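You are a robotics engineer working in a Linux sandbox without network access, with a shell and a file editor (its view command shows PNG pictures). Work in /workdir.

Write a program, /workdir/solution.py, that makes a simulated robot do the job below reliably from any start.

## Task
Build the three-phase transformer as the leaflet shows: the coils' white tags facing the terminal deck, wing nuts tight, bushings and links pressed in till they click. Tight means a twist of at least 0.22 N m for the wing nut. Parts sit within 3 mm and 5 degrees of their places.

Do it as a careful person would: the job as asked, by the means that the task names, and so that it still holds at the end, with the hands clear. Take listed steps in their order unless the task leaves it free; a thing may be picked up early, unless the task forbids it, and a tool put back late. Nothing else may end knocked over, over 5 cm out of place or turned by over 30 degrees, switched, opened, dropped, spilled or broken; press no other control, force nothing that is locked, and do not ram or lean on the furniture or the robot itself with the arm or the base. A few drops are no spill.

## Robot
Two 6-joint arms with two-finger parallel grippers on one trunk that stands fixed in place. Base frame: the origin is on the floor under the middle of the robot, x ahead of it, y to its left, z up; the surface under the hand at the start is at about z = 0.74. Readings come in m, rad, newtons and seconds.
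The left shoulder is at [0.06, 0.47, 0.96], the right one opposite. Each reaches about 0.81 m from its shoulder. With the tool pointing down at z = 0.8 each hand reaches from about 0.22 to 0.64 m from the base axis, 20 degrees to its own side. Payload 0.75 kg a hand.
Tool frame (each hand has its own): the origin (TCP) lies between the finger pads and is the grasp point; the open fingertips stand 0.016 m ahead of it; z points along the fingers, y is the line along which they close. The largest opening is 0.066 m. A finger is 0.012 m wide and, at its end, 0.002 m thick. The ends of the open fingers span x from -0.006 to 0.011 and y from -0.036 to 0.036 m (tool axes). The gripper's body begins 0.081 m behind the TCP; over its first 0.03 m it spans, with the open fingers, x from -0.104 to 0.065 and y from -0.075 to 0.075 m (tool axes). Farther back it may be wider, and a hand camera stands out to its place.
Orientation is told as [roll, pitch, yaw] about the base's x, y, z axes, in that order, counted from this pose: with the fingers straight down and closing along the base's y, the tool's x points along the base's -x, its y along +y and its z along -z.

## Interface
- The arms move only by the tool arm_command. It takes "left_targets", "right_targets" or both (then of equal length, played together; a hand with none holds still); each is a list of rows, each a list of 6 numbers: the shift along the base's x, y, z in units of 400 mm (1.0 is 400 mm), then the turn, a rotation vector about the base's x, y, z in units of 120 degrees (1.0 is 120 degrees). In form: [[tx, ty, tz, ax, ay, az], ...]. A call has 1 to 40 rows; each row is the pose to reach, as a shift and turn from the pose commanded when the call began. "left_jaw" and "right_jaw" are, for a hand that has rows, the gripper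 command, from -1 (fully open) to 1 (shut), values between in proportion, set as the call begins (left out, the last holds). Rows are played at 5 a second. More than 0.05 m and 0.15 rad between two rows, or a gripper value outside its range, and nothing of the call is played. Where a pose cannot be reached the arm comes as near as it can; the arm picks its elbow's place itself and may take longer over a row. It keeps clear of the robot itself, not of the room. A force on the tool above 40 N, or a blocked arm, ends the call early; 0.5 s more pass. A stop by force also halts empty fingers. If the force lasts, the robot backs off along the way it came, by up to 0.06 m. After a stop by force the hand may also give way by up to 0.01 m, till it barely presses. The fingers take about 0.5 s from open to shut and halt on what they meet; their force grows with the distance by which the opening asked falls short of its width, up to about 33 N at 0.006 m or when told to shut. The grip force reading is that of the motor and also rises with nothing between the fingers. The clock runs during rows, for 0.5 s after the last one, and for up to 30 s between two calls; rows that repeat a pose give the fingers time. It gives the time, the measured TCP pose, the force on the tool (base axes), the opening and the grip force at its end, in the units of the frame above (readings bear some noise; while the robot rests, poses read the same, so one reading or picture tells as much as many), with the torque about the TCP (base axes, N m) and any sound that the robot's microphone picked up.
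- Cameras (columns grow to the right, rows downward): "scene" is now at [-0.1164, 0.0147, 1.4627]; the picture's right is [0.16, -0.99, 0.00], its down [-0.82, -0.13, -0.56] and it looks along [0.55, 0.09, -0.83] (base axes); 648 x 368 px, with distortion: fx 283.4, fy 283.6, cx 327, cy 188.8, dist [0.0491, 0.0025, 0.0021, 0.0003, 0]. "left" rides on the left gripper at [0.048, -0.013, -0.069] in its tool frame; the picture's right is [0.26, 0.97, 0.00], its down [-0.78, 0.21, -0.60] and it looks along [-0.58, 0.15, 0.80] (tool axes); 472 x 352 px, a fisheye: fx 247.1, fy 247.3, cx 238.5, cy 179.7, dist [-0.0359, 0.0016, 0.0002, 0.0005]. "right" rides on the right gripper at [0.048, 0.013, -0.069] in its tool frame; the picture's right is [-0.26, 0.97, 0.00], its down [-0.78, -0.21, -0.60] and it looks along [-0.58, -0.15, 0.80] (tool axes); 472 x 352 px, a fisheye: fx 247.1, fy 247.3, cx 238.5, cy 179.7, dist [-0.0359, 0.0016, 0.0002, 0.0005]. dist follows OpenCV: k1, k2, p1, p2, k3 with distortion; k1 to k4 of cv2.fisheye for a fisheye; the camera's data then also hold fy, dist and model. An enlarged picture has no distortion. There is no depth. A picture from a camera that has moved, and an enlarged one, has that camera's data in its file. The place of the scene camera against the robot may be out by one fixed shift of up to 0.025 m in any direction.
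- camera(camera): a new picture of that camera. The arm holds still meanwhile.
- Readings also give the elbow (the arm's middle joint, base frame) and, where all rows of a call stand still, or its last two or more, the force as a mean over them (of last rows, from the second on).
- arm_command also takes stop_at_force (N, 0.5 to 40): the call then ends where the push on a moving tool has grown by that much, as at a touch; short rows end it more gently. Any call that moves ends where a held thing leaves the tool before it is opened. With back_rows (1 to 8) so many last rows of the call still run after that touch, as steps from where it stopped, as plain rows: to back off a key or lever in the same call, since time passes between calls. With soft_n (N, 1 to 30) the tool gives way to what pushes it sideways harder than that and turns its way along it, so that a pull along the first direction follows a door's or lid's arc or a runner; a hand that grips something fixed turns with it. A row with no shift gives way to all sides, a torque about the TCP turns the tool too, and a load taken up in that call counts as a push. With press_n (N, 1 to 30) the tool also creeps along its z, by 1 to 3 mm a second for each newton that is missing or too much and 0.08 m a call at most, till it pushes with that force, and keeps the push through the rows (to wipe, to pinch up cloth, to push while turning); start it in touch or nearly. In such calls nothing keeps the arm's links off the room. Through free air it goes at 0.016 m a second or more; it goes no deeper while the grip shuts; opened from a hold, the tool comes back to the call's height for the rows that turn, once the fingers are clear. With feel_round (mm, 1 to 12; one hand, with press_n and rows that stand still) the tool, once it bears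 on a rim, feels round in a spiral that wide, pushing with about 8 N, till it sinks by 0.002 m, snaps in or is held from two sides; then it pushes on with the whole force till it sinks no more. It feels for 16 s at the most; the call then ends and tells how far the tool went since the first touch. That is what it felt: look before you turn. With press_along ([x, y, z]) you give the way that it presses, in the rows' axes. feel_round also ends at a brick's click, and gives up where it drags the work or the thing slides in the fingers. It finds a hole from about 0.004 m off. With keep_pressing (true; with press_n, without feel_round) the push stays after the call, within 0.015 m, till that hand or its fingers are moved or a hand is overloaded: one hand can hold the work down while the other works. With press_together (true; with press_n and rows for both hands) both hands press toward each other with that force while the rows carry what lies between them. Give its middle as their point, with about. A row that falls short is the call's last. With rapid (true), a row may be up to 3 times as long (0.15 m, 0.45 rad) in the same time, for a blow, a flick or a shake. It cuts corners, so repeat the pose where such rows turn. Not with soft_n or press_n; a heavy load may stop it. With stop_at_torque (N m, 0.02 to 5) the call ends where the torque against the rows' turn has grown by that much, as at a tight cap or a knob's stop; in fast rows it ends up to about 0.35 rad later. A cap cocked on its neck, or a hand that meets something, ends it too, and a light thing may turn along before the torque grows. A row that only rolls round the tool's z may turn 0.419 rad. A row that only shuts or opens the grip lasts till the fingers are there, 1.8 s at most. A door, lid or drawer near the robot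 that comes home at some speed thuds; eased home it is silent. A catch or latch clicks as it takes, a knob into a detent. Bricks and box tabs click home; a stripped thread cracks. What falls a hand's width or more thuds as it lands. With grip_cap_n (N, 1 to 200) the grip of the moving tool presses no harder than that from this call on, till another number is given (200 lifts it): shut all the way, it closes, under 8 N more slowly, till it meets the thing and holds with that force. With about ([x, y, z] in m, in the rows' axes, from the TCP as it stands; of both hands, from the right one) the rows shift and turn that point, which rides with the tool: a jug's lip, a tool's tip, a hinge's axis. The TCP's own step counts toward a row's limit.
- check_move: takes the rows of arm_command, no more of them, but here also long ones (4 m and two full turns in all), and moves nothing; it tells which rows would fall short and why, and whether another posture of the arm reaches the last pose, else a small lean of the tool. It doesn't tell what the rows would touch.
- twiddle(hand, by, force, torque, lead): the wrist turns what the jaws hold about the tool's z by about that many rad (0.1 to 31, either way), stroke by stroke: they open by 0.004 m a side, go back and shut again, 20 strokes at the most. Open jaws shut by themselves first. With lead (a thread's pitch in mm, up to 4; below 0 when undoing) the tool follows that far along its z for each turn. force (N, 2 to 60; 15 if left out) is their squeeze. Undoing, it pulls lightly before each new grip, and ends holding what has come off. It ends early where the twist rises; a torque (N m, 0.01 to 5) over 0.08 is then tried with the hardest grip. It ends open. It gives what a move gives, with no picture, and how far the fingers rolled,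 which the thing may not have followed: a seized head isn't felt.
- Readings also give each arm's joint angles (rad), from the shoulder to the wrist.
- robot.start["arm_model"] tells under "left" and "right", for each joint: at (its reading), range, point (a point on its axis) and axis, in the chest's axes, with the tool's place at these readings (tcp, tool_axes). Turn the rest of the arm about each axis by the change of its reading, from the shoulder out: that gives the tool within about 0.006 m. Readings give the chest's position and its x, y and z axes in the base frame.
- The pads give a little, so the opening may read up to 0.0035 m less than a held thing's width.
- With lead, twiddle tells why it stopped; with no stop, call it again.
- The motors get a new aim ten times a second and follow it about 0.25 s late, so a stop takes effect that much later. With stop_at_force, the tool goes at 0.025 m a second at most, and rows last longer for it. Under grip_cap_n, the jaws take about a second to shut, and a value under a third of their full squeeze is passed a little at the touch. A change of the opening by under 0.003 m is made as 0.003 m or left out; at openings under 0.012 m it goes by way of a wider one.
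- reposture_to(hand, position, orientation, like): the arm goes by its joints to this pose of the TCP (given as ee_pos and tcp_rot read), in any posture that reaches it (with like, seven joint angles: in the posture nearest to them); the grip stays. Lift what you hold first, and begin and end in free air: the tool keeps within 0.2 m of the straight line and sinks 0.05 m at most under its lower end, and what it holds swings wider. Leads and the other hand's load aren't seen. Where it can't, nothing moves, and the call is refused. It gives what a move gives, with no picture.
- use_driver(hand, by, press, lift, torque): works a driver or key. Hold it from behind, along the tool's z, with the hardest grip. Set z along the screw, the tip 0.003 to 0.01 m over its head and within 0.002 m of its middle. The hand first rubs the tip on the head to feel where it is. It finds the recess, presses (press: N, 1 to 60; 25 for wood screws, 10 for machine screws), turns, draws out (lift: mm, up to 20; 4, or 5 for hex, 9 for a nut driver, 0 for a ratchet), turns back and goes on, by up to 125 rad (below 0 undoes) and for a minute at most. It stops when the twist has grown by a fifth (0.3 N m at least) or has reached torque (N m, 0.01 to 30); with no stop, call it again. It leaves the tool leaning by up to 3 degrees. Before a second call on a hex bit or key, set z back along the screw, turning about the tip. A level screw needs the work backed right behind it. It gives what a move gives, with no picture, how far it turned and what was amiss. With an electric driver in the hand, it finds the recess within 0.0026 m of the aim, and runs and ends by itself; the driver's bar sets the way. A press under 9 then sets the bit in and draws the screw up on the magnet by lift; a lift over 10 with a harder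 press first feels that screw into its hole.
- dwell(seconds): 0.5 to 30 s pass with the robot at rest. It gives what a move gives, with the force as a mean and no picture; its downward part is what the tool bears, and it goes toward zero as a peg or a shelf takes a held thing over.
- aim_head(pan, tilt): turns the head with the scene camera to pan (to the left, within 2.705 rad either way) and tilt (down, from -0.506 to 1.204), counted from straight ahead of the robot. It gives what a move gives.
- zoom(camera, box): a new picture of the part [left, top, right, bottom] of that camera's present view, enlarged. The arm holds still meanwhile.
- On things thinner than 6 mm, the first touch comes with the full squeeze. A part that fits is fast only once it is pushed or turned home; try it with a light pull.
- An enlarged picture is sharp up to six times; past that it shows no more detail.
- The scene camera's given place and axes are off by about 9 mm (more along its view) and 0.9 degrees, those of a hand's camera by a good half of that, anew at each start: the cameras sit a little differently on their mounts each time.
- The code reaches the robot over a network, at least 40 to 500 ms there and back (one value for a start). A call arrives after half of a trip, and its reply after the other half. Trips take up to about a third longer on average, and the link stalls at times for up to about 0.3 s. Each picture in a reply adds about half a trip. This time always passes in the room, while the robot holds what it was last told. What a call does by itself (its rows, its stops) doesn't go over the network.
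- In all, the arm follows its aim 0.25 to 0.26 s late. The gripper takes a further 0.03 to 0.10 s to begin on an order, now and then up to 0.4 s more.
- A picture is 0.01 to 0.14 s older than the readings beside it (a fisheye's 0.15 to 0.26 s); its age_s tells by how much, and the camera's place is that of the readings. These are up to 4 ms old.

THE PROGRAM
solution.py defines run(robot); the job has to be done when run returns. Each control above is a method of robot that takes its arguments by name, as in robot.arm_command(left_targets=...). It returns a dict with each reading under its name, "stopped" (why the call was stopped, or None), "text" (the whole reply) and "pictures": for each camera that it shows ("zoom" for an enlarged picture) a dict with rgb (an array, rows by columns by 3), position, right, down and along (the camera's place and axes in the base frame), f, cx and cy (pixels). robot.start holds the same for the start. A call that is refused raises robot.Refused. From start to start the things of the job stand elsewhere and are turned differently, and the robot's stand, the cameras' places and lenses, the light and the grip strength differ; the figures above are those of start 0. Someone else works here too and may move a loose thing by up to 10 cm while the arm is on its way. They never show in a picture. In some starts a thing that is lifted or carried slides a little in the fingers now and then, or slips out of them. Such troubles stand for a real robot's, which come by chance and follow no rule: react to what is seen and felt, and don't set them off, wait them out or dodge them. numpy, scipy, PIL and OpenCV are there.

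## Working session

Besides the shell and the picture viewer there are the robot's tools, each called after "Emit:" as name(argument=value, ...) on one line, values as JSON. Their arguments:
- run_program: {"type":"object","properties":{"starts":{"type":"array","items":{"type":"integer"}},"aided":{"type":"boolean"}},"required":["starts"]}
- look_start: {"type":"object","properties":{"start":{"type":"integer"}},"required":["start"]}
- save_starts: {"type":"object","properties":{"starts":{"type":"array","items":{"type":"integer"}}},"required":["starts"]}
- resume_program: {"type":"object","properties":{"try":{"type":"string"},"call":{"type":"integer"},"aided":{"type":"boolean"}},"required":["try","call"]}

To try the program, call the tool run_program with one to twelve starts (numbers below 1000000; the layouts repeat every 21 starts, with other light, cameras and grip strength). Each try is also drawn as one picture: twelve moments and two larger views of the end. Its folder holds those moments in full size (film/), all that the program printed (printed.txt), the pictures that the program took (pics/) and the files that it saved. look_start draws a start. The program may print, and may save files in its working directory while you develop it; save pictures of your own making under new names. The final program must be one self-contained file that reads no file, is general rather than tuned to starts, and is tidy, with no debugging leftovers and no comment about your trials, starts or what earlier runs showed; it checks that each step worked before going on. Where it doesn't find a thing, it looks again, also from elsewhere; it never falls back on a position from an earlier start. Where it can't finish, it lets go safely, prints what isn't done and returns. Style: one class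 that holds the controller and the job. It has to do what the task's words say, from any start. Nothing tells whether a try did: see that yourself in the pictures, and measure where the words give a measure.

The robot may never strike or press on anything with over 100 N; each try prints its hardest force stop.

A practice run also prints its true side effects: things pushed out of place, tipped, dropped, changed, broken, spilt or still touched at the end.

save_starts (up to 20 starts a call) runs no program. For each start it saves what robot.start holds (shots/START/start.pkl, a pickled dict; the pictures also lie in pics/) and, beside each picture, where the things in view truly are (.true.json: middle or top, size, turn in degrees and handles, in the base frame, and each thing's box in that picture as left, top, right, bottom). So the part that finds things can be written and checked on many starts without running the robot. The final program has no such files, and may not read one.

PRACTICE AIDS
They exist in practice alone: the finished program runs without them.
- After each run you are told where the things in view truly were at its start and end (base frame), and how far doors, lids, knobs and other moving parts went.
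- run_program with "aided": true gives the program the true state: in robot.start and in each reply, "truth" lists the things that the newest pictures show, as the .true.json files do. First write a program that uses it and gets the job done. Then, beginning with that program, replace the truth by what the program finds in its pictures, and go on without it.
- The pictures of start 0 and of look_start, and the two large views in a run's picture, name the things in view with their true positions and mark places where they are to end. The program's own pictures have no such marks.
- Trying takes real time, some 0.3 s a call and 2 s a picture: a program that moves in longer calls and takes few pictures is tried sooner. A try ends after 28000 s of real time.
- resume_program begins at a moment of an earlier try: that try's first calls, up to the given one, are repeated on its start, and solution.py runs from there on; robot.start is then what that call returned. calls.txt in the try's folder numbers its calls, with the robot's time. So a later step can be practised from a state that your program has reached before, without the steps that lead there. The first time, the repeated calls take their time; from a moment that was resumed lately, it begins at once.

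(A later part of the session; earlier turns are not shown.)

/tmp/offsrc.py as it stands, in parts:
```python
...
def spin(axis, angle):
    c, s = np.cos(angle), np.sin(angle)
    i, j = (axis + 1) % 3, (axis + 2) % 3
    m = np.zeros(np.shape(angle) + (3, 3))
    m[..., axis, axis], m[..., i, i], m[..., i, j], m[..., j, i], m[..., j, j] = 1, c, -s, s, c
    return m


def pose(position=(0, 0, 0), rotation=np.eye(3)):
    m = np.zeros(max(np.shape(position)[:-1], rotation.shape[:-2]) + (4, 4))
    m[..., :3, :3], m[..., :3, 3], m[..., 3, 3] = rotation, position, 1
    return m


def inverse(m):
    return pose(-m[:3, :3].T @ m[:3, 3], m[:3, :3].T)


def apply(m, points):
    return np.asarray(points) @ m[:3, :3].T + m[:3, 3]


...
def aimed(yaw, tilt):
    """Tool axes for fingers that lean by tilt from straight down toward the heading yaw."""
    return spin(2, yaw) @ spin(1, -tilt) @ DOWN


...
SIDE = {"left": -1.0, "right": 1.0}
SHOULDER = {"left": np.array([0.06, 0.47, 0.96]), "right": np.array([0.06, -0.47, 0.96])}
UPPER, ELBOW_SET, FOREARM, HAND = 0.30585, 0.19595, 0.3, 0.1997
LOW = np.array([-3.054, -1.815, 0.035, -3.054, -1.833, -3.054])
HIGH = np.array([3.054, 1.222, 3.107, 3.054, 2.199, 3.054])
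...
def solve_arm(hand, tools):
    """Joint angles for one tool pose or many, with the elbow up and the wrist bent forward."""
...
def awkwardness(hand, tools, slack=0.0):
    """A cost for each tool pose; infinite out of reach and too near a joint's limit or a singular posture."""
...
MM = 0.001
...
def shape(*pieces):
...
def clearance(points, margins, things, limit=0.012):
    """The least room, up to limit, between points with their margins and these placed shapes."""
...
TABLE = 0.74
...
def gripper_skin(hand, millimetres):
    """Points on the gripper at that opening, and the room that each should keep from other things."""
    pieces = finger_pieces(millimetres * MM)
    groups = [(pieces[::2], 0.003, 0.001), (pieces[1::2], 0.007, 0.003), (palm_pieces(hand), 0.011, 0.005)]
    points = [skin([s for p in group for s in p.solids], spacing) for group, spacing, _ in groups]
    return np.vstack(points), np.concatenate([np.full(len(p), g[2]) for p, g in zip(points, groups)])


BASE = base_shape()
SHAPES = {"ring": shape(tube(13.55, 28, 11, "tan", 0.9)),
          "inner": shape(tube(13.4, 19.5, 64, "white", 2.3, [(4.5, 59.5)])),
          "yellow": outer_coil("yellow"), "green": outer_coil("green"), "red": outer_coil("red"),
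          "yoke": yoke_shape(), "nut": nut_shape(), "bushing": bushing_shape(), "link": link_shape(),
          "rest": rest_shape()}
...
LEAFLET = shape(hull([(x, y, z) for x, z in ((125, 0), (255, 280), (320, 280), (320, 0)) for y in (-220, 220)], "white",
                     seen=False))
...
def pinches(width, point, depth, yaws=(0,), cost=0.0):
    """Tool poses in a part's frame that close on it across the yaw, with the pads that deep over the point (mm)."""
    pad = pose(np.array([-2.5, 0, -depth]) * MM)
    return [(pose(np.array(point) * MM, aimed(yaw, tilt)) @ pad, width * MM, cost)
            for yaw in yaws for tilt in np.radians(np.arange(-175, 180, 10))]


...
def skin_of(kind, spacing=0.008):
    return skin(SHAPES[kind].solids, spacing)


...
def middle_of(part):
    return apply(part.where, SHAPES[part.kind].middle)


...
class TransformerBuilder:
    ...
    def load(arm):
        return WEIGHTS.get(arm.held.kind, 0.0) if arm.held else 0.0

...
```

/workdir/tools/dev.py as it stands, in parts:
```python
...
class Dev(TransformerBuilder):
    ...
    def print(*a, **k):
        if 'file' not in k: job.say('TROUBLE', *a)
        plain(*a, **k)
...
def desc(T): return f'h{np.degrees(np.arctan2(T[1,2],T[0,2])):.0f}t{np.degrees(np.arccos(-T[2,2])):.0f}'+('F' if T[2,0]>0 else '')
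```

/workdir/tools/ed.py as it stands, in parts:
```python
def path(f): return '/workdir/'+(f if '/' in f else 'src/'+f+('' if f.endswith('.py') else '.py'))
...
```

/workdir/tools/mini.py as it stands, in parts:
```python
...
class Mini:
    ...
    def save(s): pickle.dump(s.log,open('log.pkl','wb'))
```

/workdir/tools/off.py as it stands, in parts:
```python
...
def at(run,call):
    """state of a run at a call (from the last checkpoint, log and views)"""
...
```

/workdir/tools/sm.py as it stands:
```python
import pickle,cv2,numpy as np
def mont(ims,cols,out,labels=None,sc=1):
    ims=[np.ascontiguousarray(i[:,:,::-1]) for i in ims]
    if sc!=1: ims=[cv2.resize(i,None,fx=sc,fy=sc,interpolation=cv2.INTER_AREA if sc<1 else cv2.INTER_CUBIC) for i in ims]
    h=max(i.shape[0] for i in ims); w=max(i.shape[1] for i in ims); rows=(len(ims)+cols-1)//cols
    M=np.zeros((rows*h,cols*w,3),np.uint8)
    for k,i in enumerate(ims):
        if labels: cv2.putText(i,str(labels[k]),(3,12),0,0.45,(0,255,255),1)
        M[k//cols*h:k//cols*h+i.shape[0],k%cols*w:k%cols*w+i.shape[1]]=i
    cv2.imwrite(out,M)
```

```bash
cd /workdir && sed -n 2,32p runs/033_start18/say.txt | cut -c1-150; cat tools/vw.py | head -30; ls runs/033_start18/film | head -20
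```

```text
[59 v25 127s] MOVE red left slide hook 6.4 [648. -20. 768.] h-50t50 [ 0. 60.  0.] w40 gain 0.06
[62 v26 171s]    part red 0.15/191 [  8.9 -11.6   1.5] [  0.1   0.1 -56. ]
[62 v26 171s] TROUBLE look round red
[63 v27 171s] MOVE ring right seat d15 L0 3.7 [395.  20. 746.] h-0t54 h0t55 [574. -80. 789.] w56 a0 M9.7/12.2
[68 v28 221s]    part ring 0.86/80 [-2.6  2.2  0.3] [ 0.5 -0.6 -0. ]
[69 v28 224s]      glide True err [-1.7  1.   0.3] [-2. -1. -0.] F [-2. -4.  3.] w 66.0
[70 v29 224s]    part ring 0.85/79 [ 0.3 -0.3  0.1] [-0.1  0.  -0. ]
[71 v29 226s]      glide True err [-2.8  1.3 -0.3] [6. 4. 2.] F [-4. -6.  5.] w 66.0
[72 v29 227s]      glide True err [-1.5  2.4 -0.3] [ 1. -0.  3.] F [-3. -4.  3.] w 66.0
[73 v29 229s]      shut w 54.6 g 33.7 T [-0.06  0.   -0.07]
[74 v29 231s]      glide True err [2.  0.4 0.6] [ 2.  2. -3.] F [ 2.  5. -4.] w 54.6
[75 v30 231s]    load True 0.7 4 [-0.8 -0.  -0.5] [ 0.1  0.1 -0.1]
[77 v30 237s]      glide True err [0.1 0.9 1.2] [ 3. -1. -4.] F [-3. -4.  1.] w 54.6
[78 v31 237s]    load True 0.68 4 [-0. -0.  0.] [ 0. -0. -0.]
[79 v32 237s]    seat 0.62/217 [-0.2 -0.1 -0.1] [ 0.2  0.4 -0.1]
[80 v32 240s]      glide True err [-0.8  1.9 -0.8] [-1.  3.  5.] F [0. 1. 0.] w 54.6
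[81 v32 241s]      glide True err [-0.9  1.3  2.6] [ 6. -1. -0.] F [ 3.  5. -4.] w 54.6
[82 v32 242s]      glide True err [-1.4  0.4 -2.6] [-3.  3.  1.] F [-1. -3.  0.] w 54.6
[83 v32 244s]      glide True err [ 0.1 -0.5  2.1] [-5. -2. -1.] F [-0.  0.  2.] w 54.6
[83 v32 244s]     press from 73.1
[84 v32 245s]        push 3 [ 0.2 -0.8 72.2] [-4. -2. -2.] F [ 0. -0.  2.] w 54.6
[86 v32 247s]     press True to 71.6
[87 v32 251s]      glide True err [ 0.1 -0.4  2.2] [ 1.  3. -3.] F [-2. -2.  2.] w 54.6
[89 v32 255s]      glide True err [0.1 0.3 4. ] [-1. -6. -1.] F [ 3.  4. -2.] w 66.0
[92 v33 266s] INSPECT ring True 0.87 [-0.   0.7  0.4] [ 0.2  0.1 -0. ] []
[92 v33 266s] MOVE ring left seat d0 L0 2.7 [556. 390. 746.] h-105t55 h-75t55 [574. -12. 774.] w56 a0 M9.6/12.2
[95 v34 274s]    part ring 0.88/79 [-1.6  1.1 -1.5] [0.1 0.2 0. ]
[96 v34 277s]      glide True err [1.6 0.6 0.9] [-1. -0. -2.] F [1. 1. 0.] w 66.0
[97 v35 277s]    part ring 0.86/80 [-0.3 -0.6  0.1] [0. 0. 0.]
[98 v35 279s]      glide True err [ 0.9 -1.1  0.4] [-1. -0. -3.] F [ 7.  2. -3.] w 66.0
[99 v35 281s]      shut w 54.3 g 32.9 T [0.   0.02 0.  ]
"""vw.py run first last [cols] [scale] [raw]: montage of logged views with the best fit drawn in"""
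from lib import *
V=pickle.load(open(f'../runs/{sys.argv[1]}/views.pkl','rb')); ims=[]; labs=[]
idx=[i for part in sys.argv[2].split(',') for i in (range(int(part.split('-')[0]),int(part.split('-')[-1])+1))]
cols=int(sys.argv[3]) if len(sys.argv)>3 else 4; sc=float(sys.argv[4]) if len(sys.argv)>4 else 0.7
for i in idx:
    if i>=len(V): break
    r=V[i]; rgb=cv2.imdecode(r['rgb'],1); v=SimpleNamespace(rgb=(rgb/255).astype(np.float32),where=r['where'],f=r['f'],centre=r['centre'],size=np.array(rgb.shape[1::-1]),blurred={})
    items=[]; lab=f"{i} {r['camera'][0]}"
    if r['fits'] and len(sys.argv)<=5:
        f=max(r['fits'],key=lambda f:f[2]); oth=[(fingers_shape(round(o/MM)),t,0.001) for o,t in zip(r['openings'],r['tools'])]
        items=[(BASE if f[0]=='base' else SHAPES[f[0]],f[1],oth)]; lab+=f' {f[0]} {f[2]:.2f}'
    im=overlay(v,items,1)
    if im.shape[1]>472: im=im[:,88:560]
    ims.append(im); labs.append(lab)
mont(ims,cols,'../v/t0.png',labs,sc)
00_0s.png
01_53s.png
02_96s.png
03_251s.png
04_351s.png
05_566s.png
06_791s.png
07_1206s.png
08_1410s.png
09_1735s.png
10_2024s.png
11_2429s.png
```

```bash
cd /workdir/tools && python vw.py 033_start18 26-27 2 1.0 && cp ../v/t0.png ../v/t1.png && python - <<'EOF'
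from off import *
s=at('033_start18',59)
print(s.base[:3,3])
for p in s.parts:
    if middle_of(p)[0]>0.58: print(p.kind,(middle_of(p)*1000).round(), p.where[2,:3].round(2))
s=at('033_start18',63)
for p in s.parts:
    if p.kind=='red': print(p.kind,(middle_of(p)*1000).round(), p.where[2,:3].round(2))
L=pickle.load(open('../runs/033_start18/log.pkl','rb'))
for e in L[58:66]:
    r=e['reply']; print(e.get('name'), r.get('time'), r.get('left_ee_pos'), r.get('left_ft_force'), r.get('stopped'), r.get('heard'))
EOF
```

```text
[ 0.574 -0.08   0.74 ]
green [784. 359. 768.] [-0. -0.  1.]
yellow [592. 196. 768.] [-0.  0.  1.]
red [648. -20. 768.] [-0. -0.  1.]
inner [701. 274. 772.] [-0. -0.  1.]
bushing [ 607. -322.  753.] [-0.    1.   -0.01]
bushing [ 594. -469.  753.] [-0.  1.  0.]
nut [ 672. -380.  748.] [-0.    1.   -0.01]
red [646. -76. 768.] [0. 0. 1.]
zoom None None None None None
arm_command 163.3 [0.2133, 0.5528, 1.1179] [0.0, -0.6, 0.0] None None
arm_command 170.6 [0.601, 0.0294, 0.8192] [-1.2, 1.4, 1.8] None None
zoom None None None None None
zoom None None None None None
arm_command 209.2 [0.2193, 0.5495, 1.1166] [3.0, 0.2, 1.3] None None
arm_command 210.6 [0.2191, 0.5494, 1.1164] [2.1, 1.1, 2.3] None None
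arm_command 219.6 [0.218, 0.5492, 1.1156] [1.2, 0.8, -1.1] None None
```

View /workdir/v/t1.png

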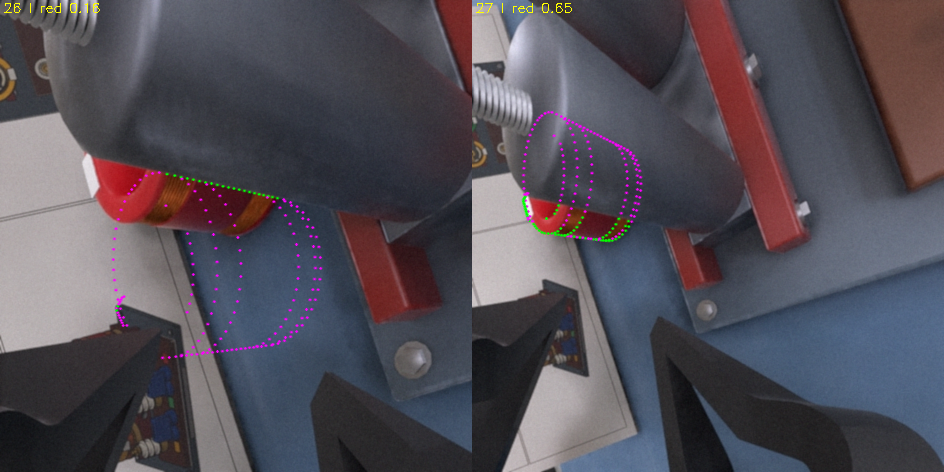

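```bash
cd /workdir && grep -n "def clearance" -B30 -A32 src/shapes.py | cut -c1-170; sed -n 1,12p src/head.py
```

```text
107-    rays = points - eye
108-    length = np.linalg.norm(rays, axis=1)
109-    to_middle = body.middles - eye
110-    ahead = np.clip(rays @ to_middle.T / length[:, None], 0, length[:, None])
111-    off = (to_middle ** 2).sum(1) - 2 * ahead * (rays @ to_middle.T) / length[:, None] + ahead ** 2
112-    ray, solid = np.nonzero(off < (body.radii + max(grow, 0)) ** 2)
113-    planes = body.planes[solid]
114-    height = planes[:, :, :3] @ eye + planes[:, :, 3] - grow
115-    rate = np.einsum("nkc,nc->nk", planes[:, :, :3], rays[ray])
116-    cross = -height / np.where(np.abs(rate) < 1e-12, 1e-12, rate)
117-    enter = np.where(rate < -1e-12, cross, 0).max(1, initial=0)
118-    leave = np.where(rate >= -1e-12, cross, 1).min(1, initial=1)
119-    result = np.zeros(len(points), bool)
120-    result[ray[(enter < leave) & (enter < 1 - (0.0006 + 3 * max(grow, 0)) / length[ray])]] = True
121-    return result
122-
123-
124-def skin(solids, spacing):
125-    """Points about that far apart all over the solids' faces."""
126-    points = []
127-    for solid in solids:
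128-        for corners in solid[ConvexHull(solid).simplices]:
129-            count = int(np.linalg.norm(corners - np.roll(corners, 1, 0), axis=1).max() / spacing * 2) + 1
130-            shares = np.array([(i, j, count - i - j) for i in range(count + 1) for j in range(count + 1 - i)])
131-            points.append(shares @ corners / count)
132-    points = np.vstack(list(solids) + points)
133-    first = np.unique(np.floor(points / spacing).astype(int), axis=0, return_index=True)[1]
134-    return points[np.union1d(first, np.arange(sum(map(len, solids))))]
135-
136-
137:def clearance(points, margins, things, limit=0.012):
138-    """The least room, up to limit, between points with their margins and these placed shapes."""
139-    least, low, high = limit, points.min(0), points.max(0)
140-    for body, where, *_ in things:
141-        middle, span = apply(where, body.middle), body.reach + limit + margins.max()
142-        if np.linalg.norm(middle - np.clip(middle, low, high)) > span:
143-            continue
144-        close = ((points - middle) ** 2).sum(1) < span ** 2
145-        local, spare = apply(inverse(where), points[close]), margins[close]
146-        boxed = np.abs(local[:, None] - body.middles) - body.halves < (limit + spare)[:, None, None]
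147-        point, solid = np.nonzero(boxed.all(2))
148-        planes = body.planes[solid]
149-        gaps = (np.einsum("nkc,nc->nk", planes[:, :, :3], local[point]) + planes[:, :, 3]).max(1) - spare[point]
150-        least = gaps.min(initial=least)
151-    return least
from contextlib import suppress
from functools import cache
from itertools import product
from types import SimpleNamespace

import cv2
import numpy as np
from scipy.optimize import least_squares
from scipy.spatial import ConvexHull
from scipy.spatial.transform import Rotation
```

```bash
cd /workdir/tools && cat > chan.py <<'EOF'
"""signed-distance grid of base+leaflet (base frame), vectorised feasibility"""
from off import *
from scipy.ndimage import distance_transform_edt as edt
import os
G0=np.array([-0.16,-0.30,-0.03]); GS=0.0015; GN=np.array([280,400,220])
def make():
    g=np.stack(np.meshgrid(*[np.arange(n) for n in GN],indexing='ij'),-1).astype(np.float32)*GS+G0
    occ=g[...,2]<0
    for body in (BASE,LEAFLET):
        for P,m,h in zip(body.planes,body.middles,body.halves):
            lo=np.clip(((m-h-G0)/GS).astype(int)-1,0,GN); hi=np.clip(((m+h-G0)/GS).astype(int)+2,0,GN); sl=tuple(slice(a,b) for a,b in zip(lo,hi))
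            sub=g[sl]; ins=np.ones(sub.shape[:3],bool)
            for p in P: ins&=(sub@p[:3]+p[3])<=0
            occ[sl]|=ins
    d=np.where(occ,-(edt(occ)-0.5),edt(~occ)-0.5)*GS
    return d.astype(np.float32)
if os.path.exists('/tmp/sdf.npy'): D=np.load('/tmp/sdf.npy')
else: D=make(); np.save('/tmp/sdf.npy',D)
def gap(tools,pts,mar,base):
    T=(inverse(base)@tools).astype(np.float32); out=[]
    for t in np.array_split(T,max(len(T)//400,1)):
        P=pts.astype(np.float32)@np.swapaxes(t[:,:3,:3],1,2)+t[:,None,:3,3]
        c=np.clip(np.rint((P-G0)/GS).astype(np.int32),0,GN-1)
        out.append((D[c[...,0],c[...,1],c[...,2]]-mar).min(1))
    return np.concatenate(out)
def reach_ok(hand,T,bend=0.25,sh=0.0375):
    q=solve_arm(hand,T)
    return (q[:,2]-ELBOW_SET>bend)&(q[:,4]>0.2)&(HIGH[1]-q[:,1]>sh)&(np.minimum(q-LOW,HIGH-q)[:,[0,2,3,4,5]].min(1)>0.1)
def scan(base,tip,hand,openings=(0,),n=60000,rg=np.random.default_rng(0),bend=0.25,sh=0.0375,maxn=2500,ext=0.0):
    res=[]
    for o in openings:
        pts,mar=gripper_skin(hand,o)
        for side in ((0,) if o<10 else (1,-1)):
            yaw,roll,tilt=rg.uniform((-2,-np.pi,0),(2,np.pi,1.4),(n,3)).T
            axes=aimed(yaw,tilt)@spin(2,roll)
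            T=pose(tip-axes@(0.0025,side*(o/2+1)*MM,0.016+ext),axes)
            ok=np.nonzero(reach_ok(hand,T,bend,sh))[0][:maxn]
            if len(ok):
                g=gap(T[ok],pts,mar,base)
                res+=[(a,o,side,round(np.degrees(yaw[i])),round(np.degrees(tilt[i])),round(np.degrees(roll[i])),T[i]) for a,i in zip(g,ok)]
    res.sort(key=lambda e:-e[0]); return res
def show(r): return f'{sum(e[0]>0 for e in r):4d} '+(' '.join(f'({e[0]*1000:.0f} o{e[1]} h{e[3]} t{e[4]} r{e[5]})' for e in r[:2]))
EOF
cat > t_.py <<'EOF'
from chan import *
for yb in (-0.08,-0.03,0.02):
  base=pose((0.57,yb,TABLE)); print('base',yb)
  for dy in (-0.1,-0.07,-0.04,-0.01,0.02,0.05,0.08):
    for hand in SIDE:
        r=scan(base,np.array([0.64,yb+dy,TABLE+0.048]),hand,(0,40,66),maxn=700)
        if r and r[0][0]>-0.008: print(' ',round(yb+dy,3),hand[0],show(r))
EOF
time python t_.py
```

```text
base -0.08
  -0.18 r 1391 (43 o0 h80 t41 r-74) (43 o0 h78 t50 r-38)
  -0.15 r  758 (32 o0 h81 t57 r-57) (31 o0 h83 t54 r-53)
  -0.12 r  174 (16 o0 h81 t51 r174) (14 o66 h65 t37 r87)
  -0.09 r   13 (7 o66 h67 t40 r62) (7 o66 h68 t42 r74)
  -0.06 r    1 (3 o66 h75 t57 r68) (-1 o40 h54 t39 r-135)
  -0.03 r    0 (-0 o66 h46 t36 r-142) (-1 o66 h41 t36 r-148)
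  0.0 l  760 (24 o0 h-57 t60 r-13) (23 o0 h-56 t55 r79)
  0.0 r    0 (-2 o66 h43 t43 r-24) (-4 o66 h43 t45 r-28)
base -0.03
  -0.13 r 1325 (42 o0 h80 t45 r-73) (42 o0 h76 t45 r41)
  -0.1 r  641 (30 o0 h78 t56 r-1) (29 o0 h77 t56 r-5)
  -0.07 r  106 (13 o0 h73 t64 r-88) (10 o0 h74 t66 r-93)
  -0.04 r    1 (1 o40 h70 t65 r-102) (-0 o66 h67 t58 r89)
  -0.01 l    0 (-6 o66 h-60 t74 r-49) (-6 o66 h-58 t77 r-57)
  -0.01 r    0 (-4 o66 h63 t47 r8) (-4 o66 h59 t45 r4)
  0.02 l  105 (10 o40 h-62 t56 r98) (9 o0 h-60 t67 r86)
  0.05 l  884 (29 o0 h-70 t55 r45) (29 o0 h-71 t58 r59)
base 0.02
  -0.08 r 1445 (41 o0 h71 t47 r30) (41 o0 h69 t52 r-122)
  -0.05 r  589 (24 o0 h69 t69 r30) (24 o0 h69 t58 r73)
  -0.02 r   19 (4 o0 h62 t67 r-89) (4 o0 h63 t65 r-94)
  0.01 l    0 (-4 o66 h-44 t43 r-170) (-6 o40 h-29 t48 r18)
  0.04 l    7 (3 o40 h-72 t66 r104) (2 o40 h-68 t66 r97)
  0.07 l  227 (15 o40 h-74 t61 r75) (14 o0 h-72 t59 r-2)
  0.1 l  898 (33 o0 h-78 t47 r-4) (33 o40 h-72 t60 r38)
real	0m22.471s
user	0m19.367s
sys	0m2.855s
```

```bash
cd /workdir/tools && cat >> chan.py <<'EOF'
def best(base,tip,hand,opening,point,bend=0.25,sh=0.0375,rg=np.random.default_rng(0),extra=None,starts=4):
    """max clearance over orientations with tool point `point` at tip"""
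    pts,mar=gripper_skin(hand,opening)
    keep=np.zeros(len(pts),bool); keep[rg.choice(len(pts),900,replace=False)]=True
    if extra is not None: pts=np.vstack([pts,extra]); mar=np.r_[mar,np.zeros(len(extra))]; keep=np.r_[keep,np.ones(len(extra),bool)]
    def mk(a): ax=aimed(a[:,0],a[:,1])@spin(2,a[:,2]); return pose(tip-ax@point,ax)
    a=rg.uniform((-2,0,-np.pi),(2,1.6,np.pi),(40000,3)); a=a[reach_ok(hand,mk(a),bend,sh)][:900]
    if not len(a): return (-0.099,)+(0,0,0)
    g=gap(mk(a),pts[keep],mar[keep],base); top=a[np.argsort(-g)[:starts*3]]
    for sg in (0.12,0.06,0.03):
        c=(top[:,None]+rg.normal(size=(len(top),14,3))*sg*[1,1,2]); c[:,0]=top
        T=mk(c.reshape(-1,3)); g=np.where(reach_ok(hand,T,bend,sh),gap(T,pts,mar,base),-1).reshape(len(top),-1)
        top=c[np.arange(len(top)),g.argmax(1)]; g=g.max(1); o=np.argsort(-g)[:starts]; top,g=top[o],g[o]
    return (g[0],*np.degrees(top[0]).round())
def fmt(r): return f'{r[0]*1000:3.0f}(h{r[1]:.0f} t{r[2]:.0f} r{r[3]:.0f})'
EOF
cat > t_.py <<'EOF'
from chan import *
def finger(o,side): return np.array([0.0025,side*(o/2+1)*MM,0.016])
for z,x in ((0.05,0.64),(0.008,0.63)):
 for yb in (-0.08,0.02):
  base=pose((0.57,yb,TABLE)); print('base',yb,'z',z)
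  for y in (np.arange(-0.08,0.01,0.02) if yb<0 else np.arange(-0.03,0.06,0.02)) if z>0.02 else (np.arange(-0.16,0.05,0.03) if yb<0 else np.arange(-0.08,0.11,0.03)):
    tip=np.array([x,y,TABLE+z]); out=[]
    hands=[h for h in SIDE if np.linalg.norm((tip-SHOULDER[h])[:2])<0.775]
    f=max(((best(base,tip,h,o,finger(o,s),0.2,0.015),h[0]+str(o)) for h in hands for o,s in ((0,0),(66,1),(66,-1))))
    b=max(((best(base,tip,h,24,np.array([0.0025,0,0.008])+0.045*np.array([np.sin(be),0,np.cos(be)]),0.2,0.015),h[0]+str(round(np.degrees(be)))) for h in hands for be in np.radians((-80,-40,0,40,80))))
    print(f'  {y:.2f} finger',fmt(f[0]),f[1],' bushing',fmt(b[0]),b[1],flush=True)
EOF
time python t_.py
```

```text
base -0.08 z 0.05
  -0.08 finger   9(h70 t41 r64) r66  bushing  22(h53 t32 r71) r40
  -0.06 finger   6(h76 t55 r69) r66  bushing  20(h31 t33 r196) r-40
  -0.04 finger   4(h26 t31 r-169) r66  bushing  27(h-57 t60 r93) l-40
  -0.02 finger  10(h-53 t66 r87) l66  bushing  44(h-61 t58 r95) l-40
  0.00 finger  28(h-62 t63 r-21) l0  bushing  57(h-62 t52 r95) l-40
base 0.02 z 0.05
  -0.03 finger  15(h69 t65 r7) r0  bushing  41(h67 t61 r-101) r-40
  -0.01 finger   4(h65 t68 r-97) r66  bushing  26(h66 t66 r-105) r-40
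  0.01 finger  -3(h-47 t42 r-179) l66  bushing  14(h73 t63 r91) r0
  0.03 finger   3(h-71 t70 r100) l66  bushing  20(h-80 t56 r82) l0
  0.05 finger  12(h-77 t67 r99) l66  bushing  32(h-72 t63 r103) l-40
base -0.08 z 0.008
  -0.16 finger   7(h84 t46 r78) r66  bushing  34(h74 t52 r33) r40
  -0.13 finger   5(h83 t44 r-107) r0  bushing  24(h77 t52 r-120) r-40
  -0.10 finger  -1(h80 t51 r-104) r66  bushing  19(h77 t54 r-107) r-40
  -0.07 finger  -8(h74 t39 r32) r66  bushing   2(h43 t30 r-134) r-40
  -0.04 finger  -9(h46 t40 r7) r66  bushing   4(h-49 t56 r-77) l40
  -0.01 finger  -8(h-53 t61 r-23) l66  bushing  23(h-61 t64 r-34) l40
  0.02 finger   4(h-54 t47 r-71) l0  bushing  36(h-60 t47 r-29) l40
  0.05 finger   7(h-39 t49 r97) l66  bushing  40(h-58 t42 r-19) l40
base 0.02 z 0.008
  -0.08 finger   7(h72 t48 r79) r66  bushing  37(h70 t43 r30) r40
  -0.05 finger   2(h66 t45 r-93) r0  bushing  31(h72 t59 r37) r40
  -0.02 finger  -7(h71 t62 r25) r66  bushing  14(h62 t49 r-103) r-40
  0.01 finger -11(h-62 t49 r-21) l66  bushing  -0(h-9 t63 r-2) l40
  0.04 finger  -9(h-27 t44 r11) l66  bushing   5(h-77 t44 r79) l0
  0.07 finger  -0(h-71 t43 r100) l0  bushing  22(h-72 t55 r117) l-40
  0.10 finger   7(h-77 t49 r-81) l66  bushing  34(h-71 t54 r-32) l40
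real	0m29.421s
user	0m26.452s
sys	0m1.883s
```

```bash
cd /workdir
cd tools && cat > t_.py <<'EOF'
from chan import *
rg=np.random.default_rng(0)
B=SHAPES['bushing']; bs=skin_of('bushing',0.004)
def holds():
    out={}
    for tool,w,c in pinches(23.4,(0,0,6),6):
        pts,mar=gripper_skin('right',32)
        g=inverse(tool); be=round(np.degrees(np.arctan2(g[0,2],g[2,2])))
        if clearance(apply(tool,pts),mar,[(B,pose())])>0: out[be]=g
    return out
H=holds(); print(sorted(H))
def scan2(base,tip,hand,g,steep,n=60000):
    pts,mar=gripper_skin(hand,24); k=rg.choice(len(pts),700,replace=False)
    pts=np.vstack([pts[k],apply(g,bs[bs[:,2]<0.04])]); mar=np.r_[mar[k],np.full((bs[:,2]<0.04).sum(),0.001)]
    a=rg.uniform((-np.pi,0,-np.pi),(np.pi,steep,np.pi),(n,3)); ax=aimed(a[:,0],a[:,1])@spin(2,a[:,2])
    T=pose(tip,ax)@pose((0,0,-0.053))@inverse(g); ok=np.nonzero(np.isfinite(awkwardness(hand,T)))[0][:800]
    if not len(ok): return (-0.099,0,0,'')
    G=gap(T[ok],pts,mar,base); i=ok[G.argmax()]
    return (G.max(),(G>0.001).mean(),np.degrees(a[i,1]),desc(T[i]))
for z,x,steep in ((0.048,0.64,0.6),(0.005,0.63,0.9)):
 for yb in (-0.08,-0.03,0.02):
  base=pose((0.57,yb,TABLE)); print('base',yb,'z',z); mid={-0.08:-0.04,-0.03:-0.015,0.02:0.01}[yb]
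  for y in mid+(np.array([-0.015,0,0.015]) if z>0.02 else np.array([-0.045,-0.02,0,0.02,0.045])):
    tip=np.array([x,y,TABLE+z]); hands=[h for h in SIDE if np.linalg.norm((tip-SHOULDER[h])[:2])<0.775]
    r={be:max(scan2(base,tip,h,H[be],steep) for h in hands) for be in (-85,-65,-45,-35,35,45,65,85)}
    print(f'  {y:.3f}',' '.join(f'{be}:{v[0]*1000:3.0f}/{v[1]*100:2.0f}%' for be,v in r.items()),r[45][2:],flush=True)
EOF
time python t_.py 2>&1 | cut -c1-200
```

```text
[-175, -165, -155, -145, -135, -125, -115, -105, -95, -85, -75, -65, -55, -45, -35, -25, -15, -5, 5, 15, 25, 35, 45, 55, 65, 75, 85, 95, 105, 115, 125, 135, 145, 155, 165, 175]
base -0.08 z 0.048
  -0.055 -85:  1/ 0% -65:  8/ 2% -45: 16/12% -35: 18/21% 35: 21/27% 45: 11/25% 65:  6/ 3% 85:  8/ 1% (np.float64(5.985337494126358), 'h50t39')
  -0.040 -85: -2/ 0% -65:  4/ 0% -45: 11/ 5% -35: 16/ 8% 35: 16/22% 45: 17/23% 65:  6/ 1% 85:  1/ 0% (np.float64(34.09702540720641), 'h59t46')
  -0.025 -85: -4/ 0% -65:  6/ 1% -45: 16/13% -35: 17/16% 35: 15/13% 45: 16/18% 65: 11/ 4% 85: -2/ 0% (np.float64(34.12947041467473), 'h-58t71')
base -0.03 z 0.048
  -0.030 -85: -4/ 0% -65:  2/ 0% -45:  9/11% -35: 10/12% 35: 11/ 7% 45: 11/ 7% 65:  6/ 1% 85: -1/ 0% (np.float64(16.34364064257029), 'h37t40')
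  -0.015 -85: -1/ 0% -65:  1/ 0% -45:  6/ 3% -35:  8/ 4% 35:  9/ 8% 45: 10/10% 65:  8/ 4% 85: -1/ 0% (np.float64(11.669272777446375), 'h42t44')
  0.000 -85: -0/ 0% -65:  5/ 3% -45:  6/ 3% -35:  9/ 8% 35: 10/ 8% 45: 10/11% 65:  7/ 1% 85: -2/ 0% (np.float64(25.387370540509163), 'h54t51')
base 0.02 z 0.048
  -0.005 -85: -0/ 0% -65:  3/ 0% -45: 10/ 3% -35:  6/ 4% 35:  8/ 4% 45:  7/ 3% 65:  2/ 0% 85: -2/ 0% (np.float64(31.542193787734657), 'h55t51')
  0.010 -85: -4/ 0% -65:  1/ 0% -45:  5/ 0% -35:  6/ 3% 35: 12/ 5% 45:  9/ 5% 65:  5/ 1% 85:  2/ 0% (np.float64(31.163222344122335), 'h-43t44')
  0.025 -85: -3/ 0% -65:  1/ 0% -45:  5/ 8% -35: 11/ 5% 35: 13/ 8% 45:  8/ 7% 65:  6/ 0% 85:  2/ 0% (np.float64(14.109400989934391), 'h-36t42')
base -0.08 z 0.005
  -0.085 -85: -7/ 0% -65:  0/ 0% -45:  6/ 0% -35:  2/ 0% 35:  0/ 0% 45:  1/ 0% 65: -2/ 0% 85: -6/ 0% (np.float64(14.815326054606299), 'h-5t60')
  -0.060 -85: -8/ 0% -65: -6/ 0% -45: -3/ 0% -35:  1/ 0% 35: -1/ 0% 45: -2/ 0% 65: -1/ 0% 85: -4/ 0% (np.float64(38.11306207419507), 'h53t38')
  -0.040 -85:-10/ 0% -65: -8/ 0% -45: -2/ 0% -35: -2/ 0% 35: -1/ 0% 45: -4/ 0% 65: -4/ 0% 85: -9/ 0% (np.float64(30.319285678878025), 'h57t50')
  -0.020 -85:-13/ 0% -65: -6/ 0% -45:  8/ 1% -35: 10/ 3% 35: 11/10% 45: 10/ 8% 65: -2/ 0% 85:-10/ 0% (np.float64(37.026070782781844), 'h-53t71')
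  0.005 -85:-16/ 0% -65: 11/ 3% -45: 16/19% -35: 15/18% 35: 15/36% 45: 16/32% 65: 16/33% 85:  5/ 2% (np.float64(20.321828055135132), 'h-53t53')
base -0.03 z 0.005
  -0.060 -85: -7/ 0% -65:  2/ 0% -45:  6/ 1% -35:  5/ 1% 35:  6/ 1% 45:  2/ 0% 65: -1/ 0% 85: -7/ 0% (np.float64(48.36376765819358), 'h60t57')
  -0.035 -85:-10/ 0% -65: -4/ 0% -45: -2/ 0% -35: -1/ 0% 35: -4/ 0% 45: -4/ 0% 65: -6/ 0% 85: -7/ 0% (np.float64(19.222707645386183), 'h56t62')
  -0.015 -85:-14/ 0% -65: -7/ 0% -45: -3/ 0% -35: -2/ 0% 35: -4/ 0% 45: -2/ 0% 65: -6/ 0% 85:-10/ 0% (np.float64(22.36956236568396), 'h10t65')
  0.005 -85:-17/ 0% -65: -8/ 0% -45:  2/ 0% -35:  4/ 0% 35:  6/ 0% 45:  4/ 0% 65: -2/ 0% 85:-10/ 0% (np.float64(49.9992406613654), 'h-54t59')
  0.030 -85: -6/ 0% -65:  6/ 0% -45: 12/ 4% -35: 10/ 5% 35: 13/10% 45: 13/ 8% 65:  8/ 4% 85:  3/ 0% (np.float64(31.345143106761352), 'h-62t64')
base 0.02 z 0.005
  -0.035 -85: -6/ 0% -65:  6/ 0% -45:  7/ 2% -35: 13/ 5% 35: 12/ 8% 45: 12/ 6% 65:  9/ 2% 85: -2/ 0% (np.float64(23.409988678260447), 'h69t64')
  -0.010 -85:-13/ 0% -65: -6/ 0% -45:  5/ 0% -35:  6/ 0% 35: -0/ 0% 45: -0/ 0% 65: -4/ 0% 85: -9/ 0% (np.float64(45.35055407113331), 'h60t67')
  0.010 -85:-18/ 0% -65: -9/ 0% -45: -6/ 0% -35: -5/ 0% 35: -1/ 0% 45: -4/ 0% 65: -6/ 0% 85:-12/ 0% (np.float64(20.644866941841727), 'h-11t65')
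  0.030 -85:-10/ 0% -65: -6/ 0% -45: -4/ 0% -35:  0/ 0% 35: -3/ 0% 45: -1/ 0% 65: -6/ 0% 85: -8/ 0% (np.float64(38.2120935199142), 'h-41t42')
  0.055 -85: -7/ 0% -65:  6/ 0% -45:  6/ 0% -35:  6/ 1% 35:  6/ 1% 45:  9/ 2% 65:  3/ 0% 85: -6/ 0% (np.float64(40.86451575555466), 'h-66t56')
real	0m32.631s
user	0m29.619s
sys	0m2.273s
```

```bash
cd /workdir/tools && cat > t_.py <<'EOF'
from chan import *
rg=np.random.default_rng(0)
B=SHAPES['bushing']; bs=skin_of('bushing',0.004)
H={}
for tool,w,c in pinches(23.4,(0,0,5),11):
    pts,mar=gripper_skin('right',32); g=inverse(tool); be=round(np.degrees(np.arctan2(g[0,2],g[2,2])))
    if clearance(apply(tool,pts),mar,[(B,pose())])>0: H[be]=g
print([b for b in sorted(H) if abs(b)<70])
def opt(base,tip,hand,g,steep,bend,sh,n=60000):
    pts,mar=gripper_skin(hand,24); low=bs[:,2]<0.044
    k=rg.choice(len(pts),700,replace=False); k=np.r_[k,len(pts)+np.arange(low.sum())]
    pts=np.vstack([pts,apply(g,bs[low])]); mar=np.r_[mar,np.full(low.sum(),0.0)]
    def mk(a): return pose(tip,aimed(a[:,0],a[:,1])@spin(2,a[:,2]))@pose((0,0,-0.053))@inverse(g)
    a=rg.uniform((-np.pi,0,-np.pi),(np.pi,steep,np.pi),(n,3)); a=a[reach_ok(hand,mk(a),bend,sh)][:1000]
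    if not len(a): return (-0.099,0,'')
    G=gap(mk(a),pts[k],mar[k],base); top=a[np.argsort(-G)[:16]]
    for sg in (0.15,0.1,0.05,0.03):
        c=(top[:,None]+rg.normal(size=(len(top),20,3))*sg); c[:,0]=top
        T=mk(c.reshape(-1,3)); ok=reach_ok(hand,T,bend,sh)&(np.abs(c.reshape(-1,3)[:,1])<steep); G=np.full(len(T),-1.0); G[ok]=gap(T[ok],pts,mar,base); G=G.reshape(len(top),-1)
        top=c[np.arange(len(top)),G.argmax(1)]; G=G.max(1); o=np.argsort(-G)[:5]; top,G=top[o],G[o]
    return (G[0],round(np.degrees(top[0,1])),desc(mk(top)[0]))
for bend,sh in ((0.25,0.0375),(0.2,0.01)):
 for x,z in ((0.622,0.008),(0.645,0.008)):
  for yb in (-0.08,0.02):
   base=pose((0.57,yb,TABLE)); print('base',yb,'x',x,sh); mid={-0.08:-0.045,0.02:0.01}[yb]
   for y in mid+np.array([-0.025,0,0.025]):
    tip=np.array([x,y,TABLE+z]); hands=[h for h in SIDE if np.linalg.norm((tip-SHOULDER[h])[:2])<0.79]
    r={be:max(opt(base,tip,h,H[be],1.0,bend,sh) for h in hands) for be in (-35,-5,35)}
    print(f'  {y:.3f}',' '.join(f'{be}:{v[0]*1000:3.0f} a{v[1]} {v[2]:9s}' for be,v in r.items()),flush=True)
EOF
time python t_.py 2>&1 | cut -c1-200
```

```text
[-65, -55, -45, -35, -25, -15, -5, 5, 15, 25, 35, 45, 55, 65]
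base -0.08 x 0.622 0.0375
  -0.070 -35:  0 a3 h13t38F   -5: -1 a36 h10t41F   35:  5 a29 h58t31   
  -0.045 -35:  2 a5 h35t34F   -5: -0 a20 h38t25F   35:  3 a56 h-54t56  
  -0.020 -35: 12 a33 h-64t56F  -5:  5 a42 h-66t46F  35: 12 a33 h-63t56  
base 0.02 x 0.622 0.0375
  -0.015 -35: 10 a50 h63t44F   -5:  6 a44 h74t42    35: 10 a51 h65t49   
  0.010 -35: -1 a56 h59t46    -5: -0 a35 h47t39F   35:  0 a29 h49t64   
  0.035 -35:  4 a39 h-58t36F  -5:  6 a49 h-80t47   35:  6 a55 h-70t56  
base -0.08 x 0.645 0.0375
  -0.070 -35:  2 a16 h33t33F   -5:  2 a50 h77t52F   35:  8 a57 h62t39F  
  -0.045 -35:  1 a21 h41t37F   -5:  1 a33 h62t35F   35: -0 a29 h57t43   
  -0.020 -35: 12 a35 h-53t57F  -5: 10 a44 h-57t48F  35: 14 a29 h-58t63  
base 0.02 x 0.645 0.0375
  -0.015 -35: 10 a49 h62t61F   -5: 10 a50 h69t50    35: 11 a44 h62t60   
  0.010 -35:  1 a56 h56t60F   -5:  1 a51 h63t51    35: -2 a28 h-9t63   
  0.035 -35: 10 a51 h-65t57F  -5:  7 a55 h-74t55   35:  4 a48 h-64t68  
base -0.08 x 0.622 0.01
  -0.070 -35:  0 a19 h20t26F   -5:  2 a30 h79t33F   35:  3 a53 h70t35F  
  -0.045 -35:  2 a54 h-59t63F  -5:  1 a29 h35t24    35:  5 a56 h-56t55  
  -0.020 -35: 13 a36 h-64t53F  -5:  5 a39 h-68t44F  35: 12 a28 h-66t57  
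base 0.02 x 0.622 0.01
  -0.015 -35: 10 a50 h72t61F   -5:  6 a42 h73t40    35: 10 a49 h67t48   
  0.010 -35: -1 a14 h-9t48F   -5: -1 a47 h50t42    35:  1 a16 h-11t51  
  0.035 -35:  4 a40 h-56t36F  -5:  6 a47 h-80t45   35:  8 a55 h-73t59  
base -0.08 x 0.645 0.01
  -0.070 -35:  3 a27 h40t32F   -5:  7 a54 h79t56F   35: 10 a49 h59t35F  
  -0.045 -35:  2 a19 h38t36F   -5:  2 a31 h61t33F   35:  0 a18 h56t41   
  -0.020 -35: 13 a37 h-54t56F  -5: 11 a45 h-61t50F  35: 14 a31 h-59t65  
base 0.02 x 0.645 0.01
  -0.015 -35: 11 a44 h64t59F   -5: 11 a43 h65t43F   35: 11 a44 h62t61   
  0.010 -35:  3 a54 h58t59F   -5:  3 a50 h65t50    35: -1 a29 h-6t64   
  0.035 -35: 10 a49 h-66t58F  -5:  8 a55 h-75t56F  35:  8 a51 h-66t62  
real	0m21.883s
user	0m19.943s
sys	0m1.575s
```

```bash
cd /workdir && cat tools/ed.py; grep -n "def nudged" -A6 src/*.py; grep -n "^CELL\|^def \|^[A-Z_, ]* = " src/finding.py src/vision.py | cut -c1-140; cat exp/e11.py; cat build.sh; sed -n 1,35p tools/dev.py; sed -n 117,128p tools/dev.py; sed -n 142,168p tools/dev.py
```

```text
def path(f): return '/workdir/'+(f if '/' in f else 'src/'+f+('' if f.endswith('.py') else '.py'))
def sub(f,a,b):
    f=path(f); s=open(f).read(); assert s.count(a)==1,(f,a,s.count(a)); open(f,'w').write(s.replace(a,b))
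def cut(f,a,b,new):
    f=path(f); s=open(f).read(); i=s.index(a); j=s.index(b,i) if b else len(s); open(f,'w').write(s[:i]+new+s[j:])
src/vision.py:124:def nudged(where, step, pivot):
src/vision.py-125-    """The pose shifted by step[:3] and turned by step[3:] about the pivot."""
src/vision.py-126-    rotation = turn(step[3:])
src/vision.py-127-    return pose(pivot + step[:3] + rotation @ (where[:3, 3] - pivot), rotation @ where[:3, :3])
src/vision.py-128-
src/vision.py-129-
src/vision.py-130-def offset(where, origin, pivot):
src/finding.py:3:CELL = 0.002
src/finding.py:4:MAP_X, MAP_Y = np.arange(0.16, 0.9, CELL), np.arange(-0.76, 0.76, CELL)
src/finding.py:7:def resting(kind, up, place, yaw):
src/finding.py:15:def heading_of(where):
src/finding.py:19:def grounded(kind, where):
src/finding.py:24:def settled(kind, where):
src/finding.py:34:def rocked(kind, where, angles):
src/finding.py:41:def cells_of(points):
src/finding.py:47:def middle_of(part):
src/finding.py:51:def covered(view, others):
src/finding.py:62:def table_map(views, height, others):
src/finding.py:75:def bare_table(colours, source):
src/finding.py:79:def table_top(views):
src/finding.py:88:def blots(views, kind, top, others):
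src/finding.py:104:def tag_turn(view, body, where, others):
src/finding.py:129:def fit_part(views, kind, start, expected, prior, others, reaches):
src/finding.py:146:def match(view, kind, place, ups, others, radius):
src/finding.py:165:def overlap(kind, where, things):
src/finding.py:171:def seek(views, kind, count, top, others, ups):
src/vision.py:3:TABLE_COLOUR = np.array([0.72, 0.88, 1.10])
src/vision.py:5:TINTS = {"grey": (-0.01, -0.09, 0.1, 0.3), "steel": (0.0, -0.04, 0.12, 0.3), "white": (0.02, 0.02, 0.1, 0.0),
src/vision.py:10:TINT_TABLE = np.array([TINTS[p] for p in PAINTS], np.float32)
src/vision.py:13:def tint(rgb):
src/vision.py:18:def likeness(tints, paint):
src/vision.py:25:def camera_pose(picture):
src/vision.py:30:def frame_box(lens, where, points):
src/vision.py:41:def table_gains(rgb):
src/vision.py:52:def make_view(picture, where, gains):
src/vision.py:58:def smoothed(view, sigma):
src/vision.py:64:def project(view, points):
src/vision.py:70:def sample(image, pixels):
src/vision.py:75:def outline(view, body, where, others=(), most=500):
src/vision.py:101:def edge_strength(inner, outer, paint, crease):
src/vision.py:108:def find_edges(view, seen, reach):
src/vision.py:124:def nudged(where, step, pivot):
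src/vision.py:130:def offset(where, origin, pivot):
src/vision.py:135:def belief(shift, angle, axes=np.eye(3)):
src/vision.py:142:def refine(views, body, start, expected, prior, others=(), reaches=(8, 6, 4, 3, 3)):
src/vision.py:175:def slide(view, body, where, radius, others=(), cells=7):
def experiment(s):
    pick_up(s, [('027_start0', 401, lambda: go_on(s, ['red'])), ('027_start6', 517, lambda: go_on(s, ['yoke'])),
                ('027_start6', 800, lambda: go_on(s, ['yoke'])), ('027_start6', 302, lambda: go_on(s, ['green']))])
#!/bin/bash
# build.sh [experiment file]  -> solution.py (dev build if an experiment is given)
cd /workdir
P=""; for f in head kin shapes vision models consts grips finding control survey planning handling mounting job; do [ -f src/$f.py ] && P="$P src/$f.py"; done
python - $1 $P <<'F'
import sys
a=sys.argv[1:]; exp=a.pop(0) if not a[0].startswith('src/') else None
out=''
for f in a:
    t=open(f).read().strip('\n')
    out+=('' if not out else '\n\n' if t.startswith('    ') or f.endswith(('kin.py','consts.py')) else '\n\n\n')+t
out+='\n'+(open('tools/dev.py').read()+'\n\n'+open('exp/common.py').read()+'\n\n'+open(exp).read() if exp else '\n\ndef run(robot):\n    TransformerBuilder(robot).build()\n')
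compile(out,'solution.py','exec'); open('solution.py','w').write(out)
F


# ================================================================ DEV ONLY
import pickle, time, os
np.set_printoptions(suppress=True, linewidth=200, precision=2)


_refine = refine


def refine(views, body, *a, **k):
    r = _refine(views, body, *a, **k)
    for v in views:
        if hasattr(v, 'fits') and len(v.fits) < 80:
            v.fits.append(([n for n, b in SHAPES.items() if b is body] + ['base' if body is BASE else 'x'])[0:1] + [r.where, r.score, r.support])
    return r


class Dev(TransformerBuilder):
    def __init__(s, robot):
        s.out = open('say.txt', 'w'); s.n = 0; s.log = []; s.views = []; s.last = robot.start; s.t0 = time.time()
        if 'left_ee_pos' in robot.start: super().__init__(robot)
        else: s.robot, s.troubles, s.last = robot, (RuntimeError, robot.Refused), dict(time=0)

    def call(s, name, **k):
        r = super().call(name, **k); s.n += 1
        if 'left_ee_pos' in r: s.last = r
        if 'truth' in r: s.truth = r['truth']
        extra = [l for l in r['text'].split('\n') if not l.startswith(('left', 'right', 'time', 'chest', 'head', 'stops so far')) and name not in ('zoom', 'camera')]
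        if extra or r.get('stopped'): s.say('   robot:', name, extra, r.get('stopped') or '')
        s.log.append(dict(n=s.n, name=name, args=k, motors=[a.motors for a in s.arms], reply={a: b for a, b in r.items() if a not in ('pictures', 'text', 'truth')}))
        return r

    def say(s, *a): print(f"[{s.n} v{len(s.views) - 1} {s.last['time']:.0f}s]", *a, flush=True, file=s.out)

    def recover(s, place):
        s.tries = getattr(s, 'tries', 0) + 1; super().recover(place)
        if s.tries > 3: raise RuntimeError('dev: enough tries')

    def fill(s, place):
        s.tries = 0
        if place.kind == 'nut' and s.open_seats(['yoke']): return
        try: super().fill(place)
        except RuntimeError as e:
            s.say('GAVE UP', place.kind, e)
            if any(a.held for a in s.arms): raise

    def checkpoint(s, label=''):
        state = {k: v for k, v in vars(s).items() if k not in ('robot', 'troubles', 'log', 'views', 'last', 'out', 'n', 'truth')}
        pickle.dump(state, open(f'ckpt_{s.n}.pkl', 'wb')); label and s.say('checkpoint', label)

    def restore(s, path):
        vars(s).update(pickle.load(open('/workdir/runs/' + path, 'rb'))); s.reserved = []; s.t0 = time.time()
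        if 'left_ee_pos' in s.robot.start: s.take_readings(s.robot.start)

    def finish(s):
        pickle.dump(s.log, open('log.pkl', 'wb')); pickle.dump(s.views, open('views.pkl', 'wb')); s.say('real', round(time.time() - s.t0))


def run(robot):
    global print
    import builtins
    job = Dev(robot); plain = builtins.print

    def print(*a, **k):
        if 'file' not in k: job.say('TROUBLE', *a)
        plain(*a, **k)
    try:
        experiment(job)
    except Exception:
        import traceback; job.say('CRASH', traceback.format_exc()[-700:]); raise
    finally:
        job.finish()
```

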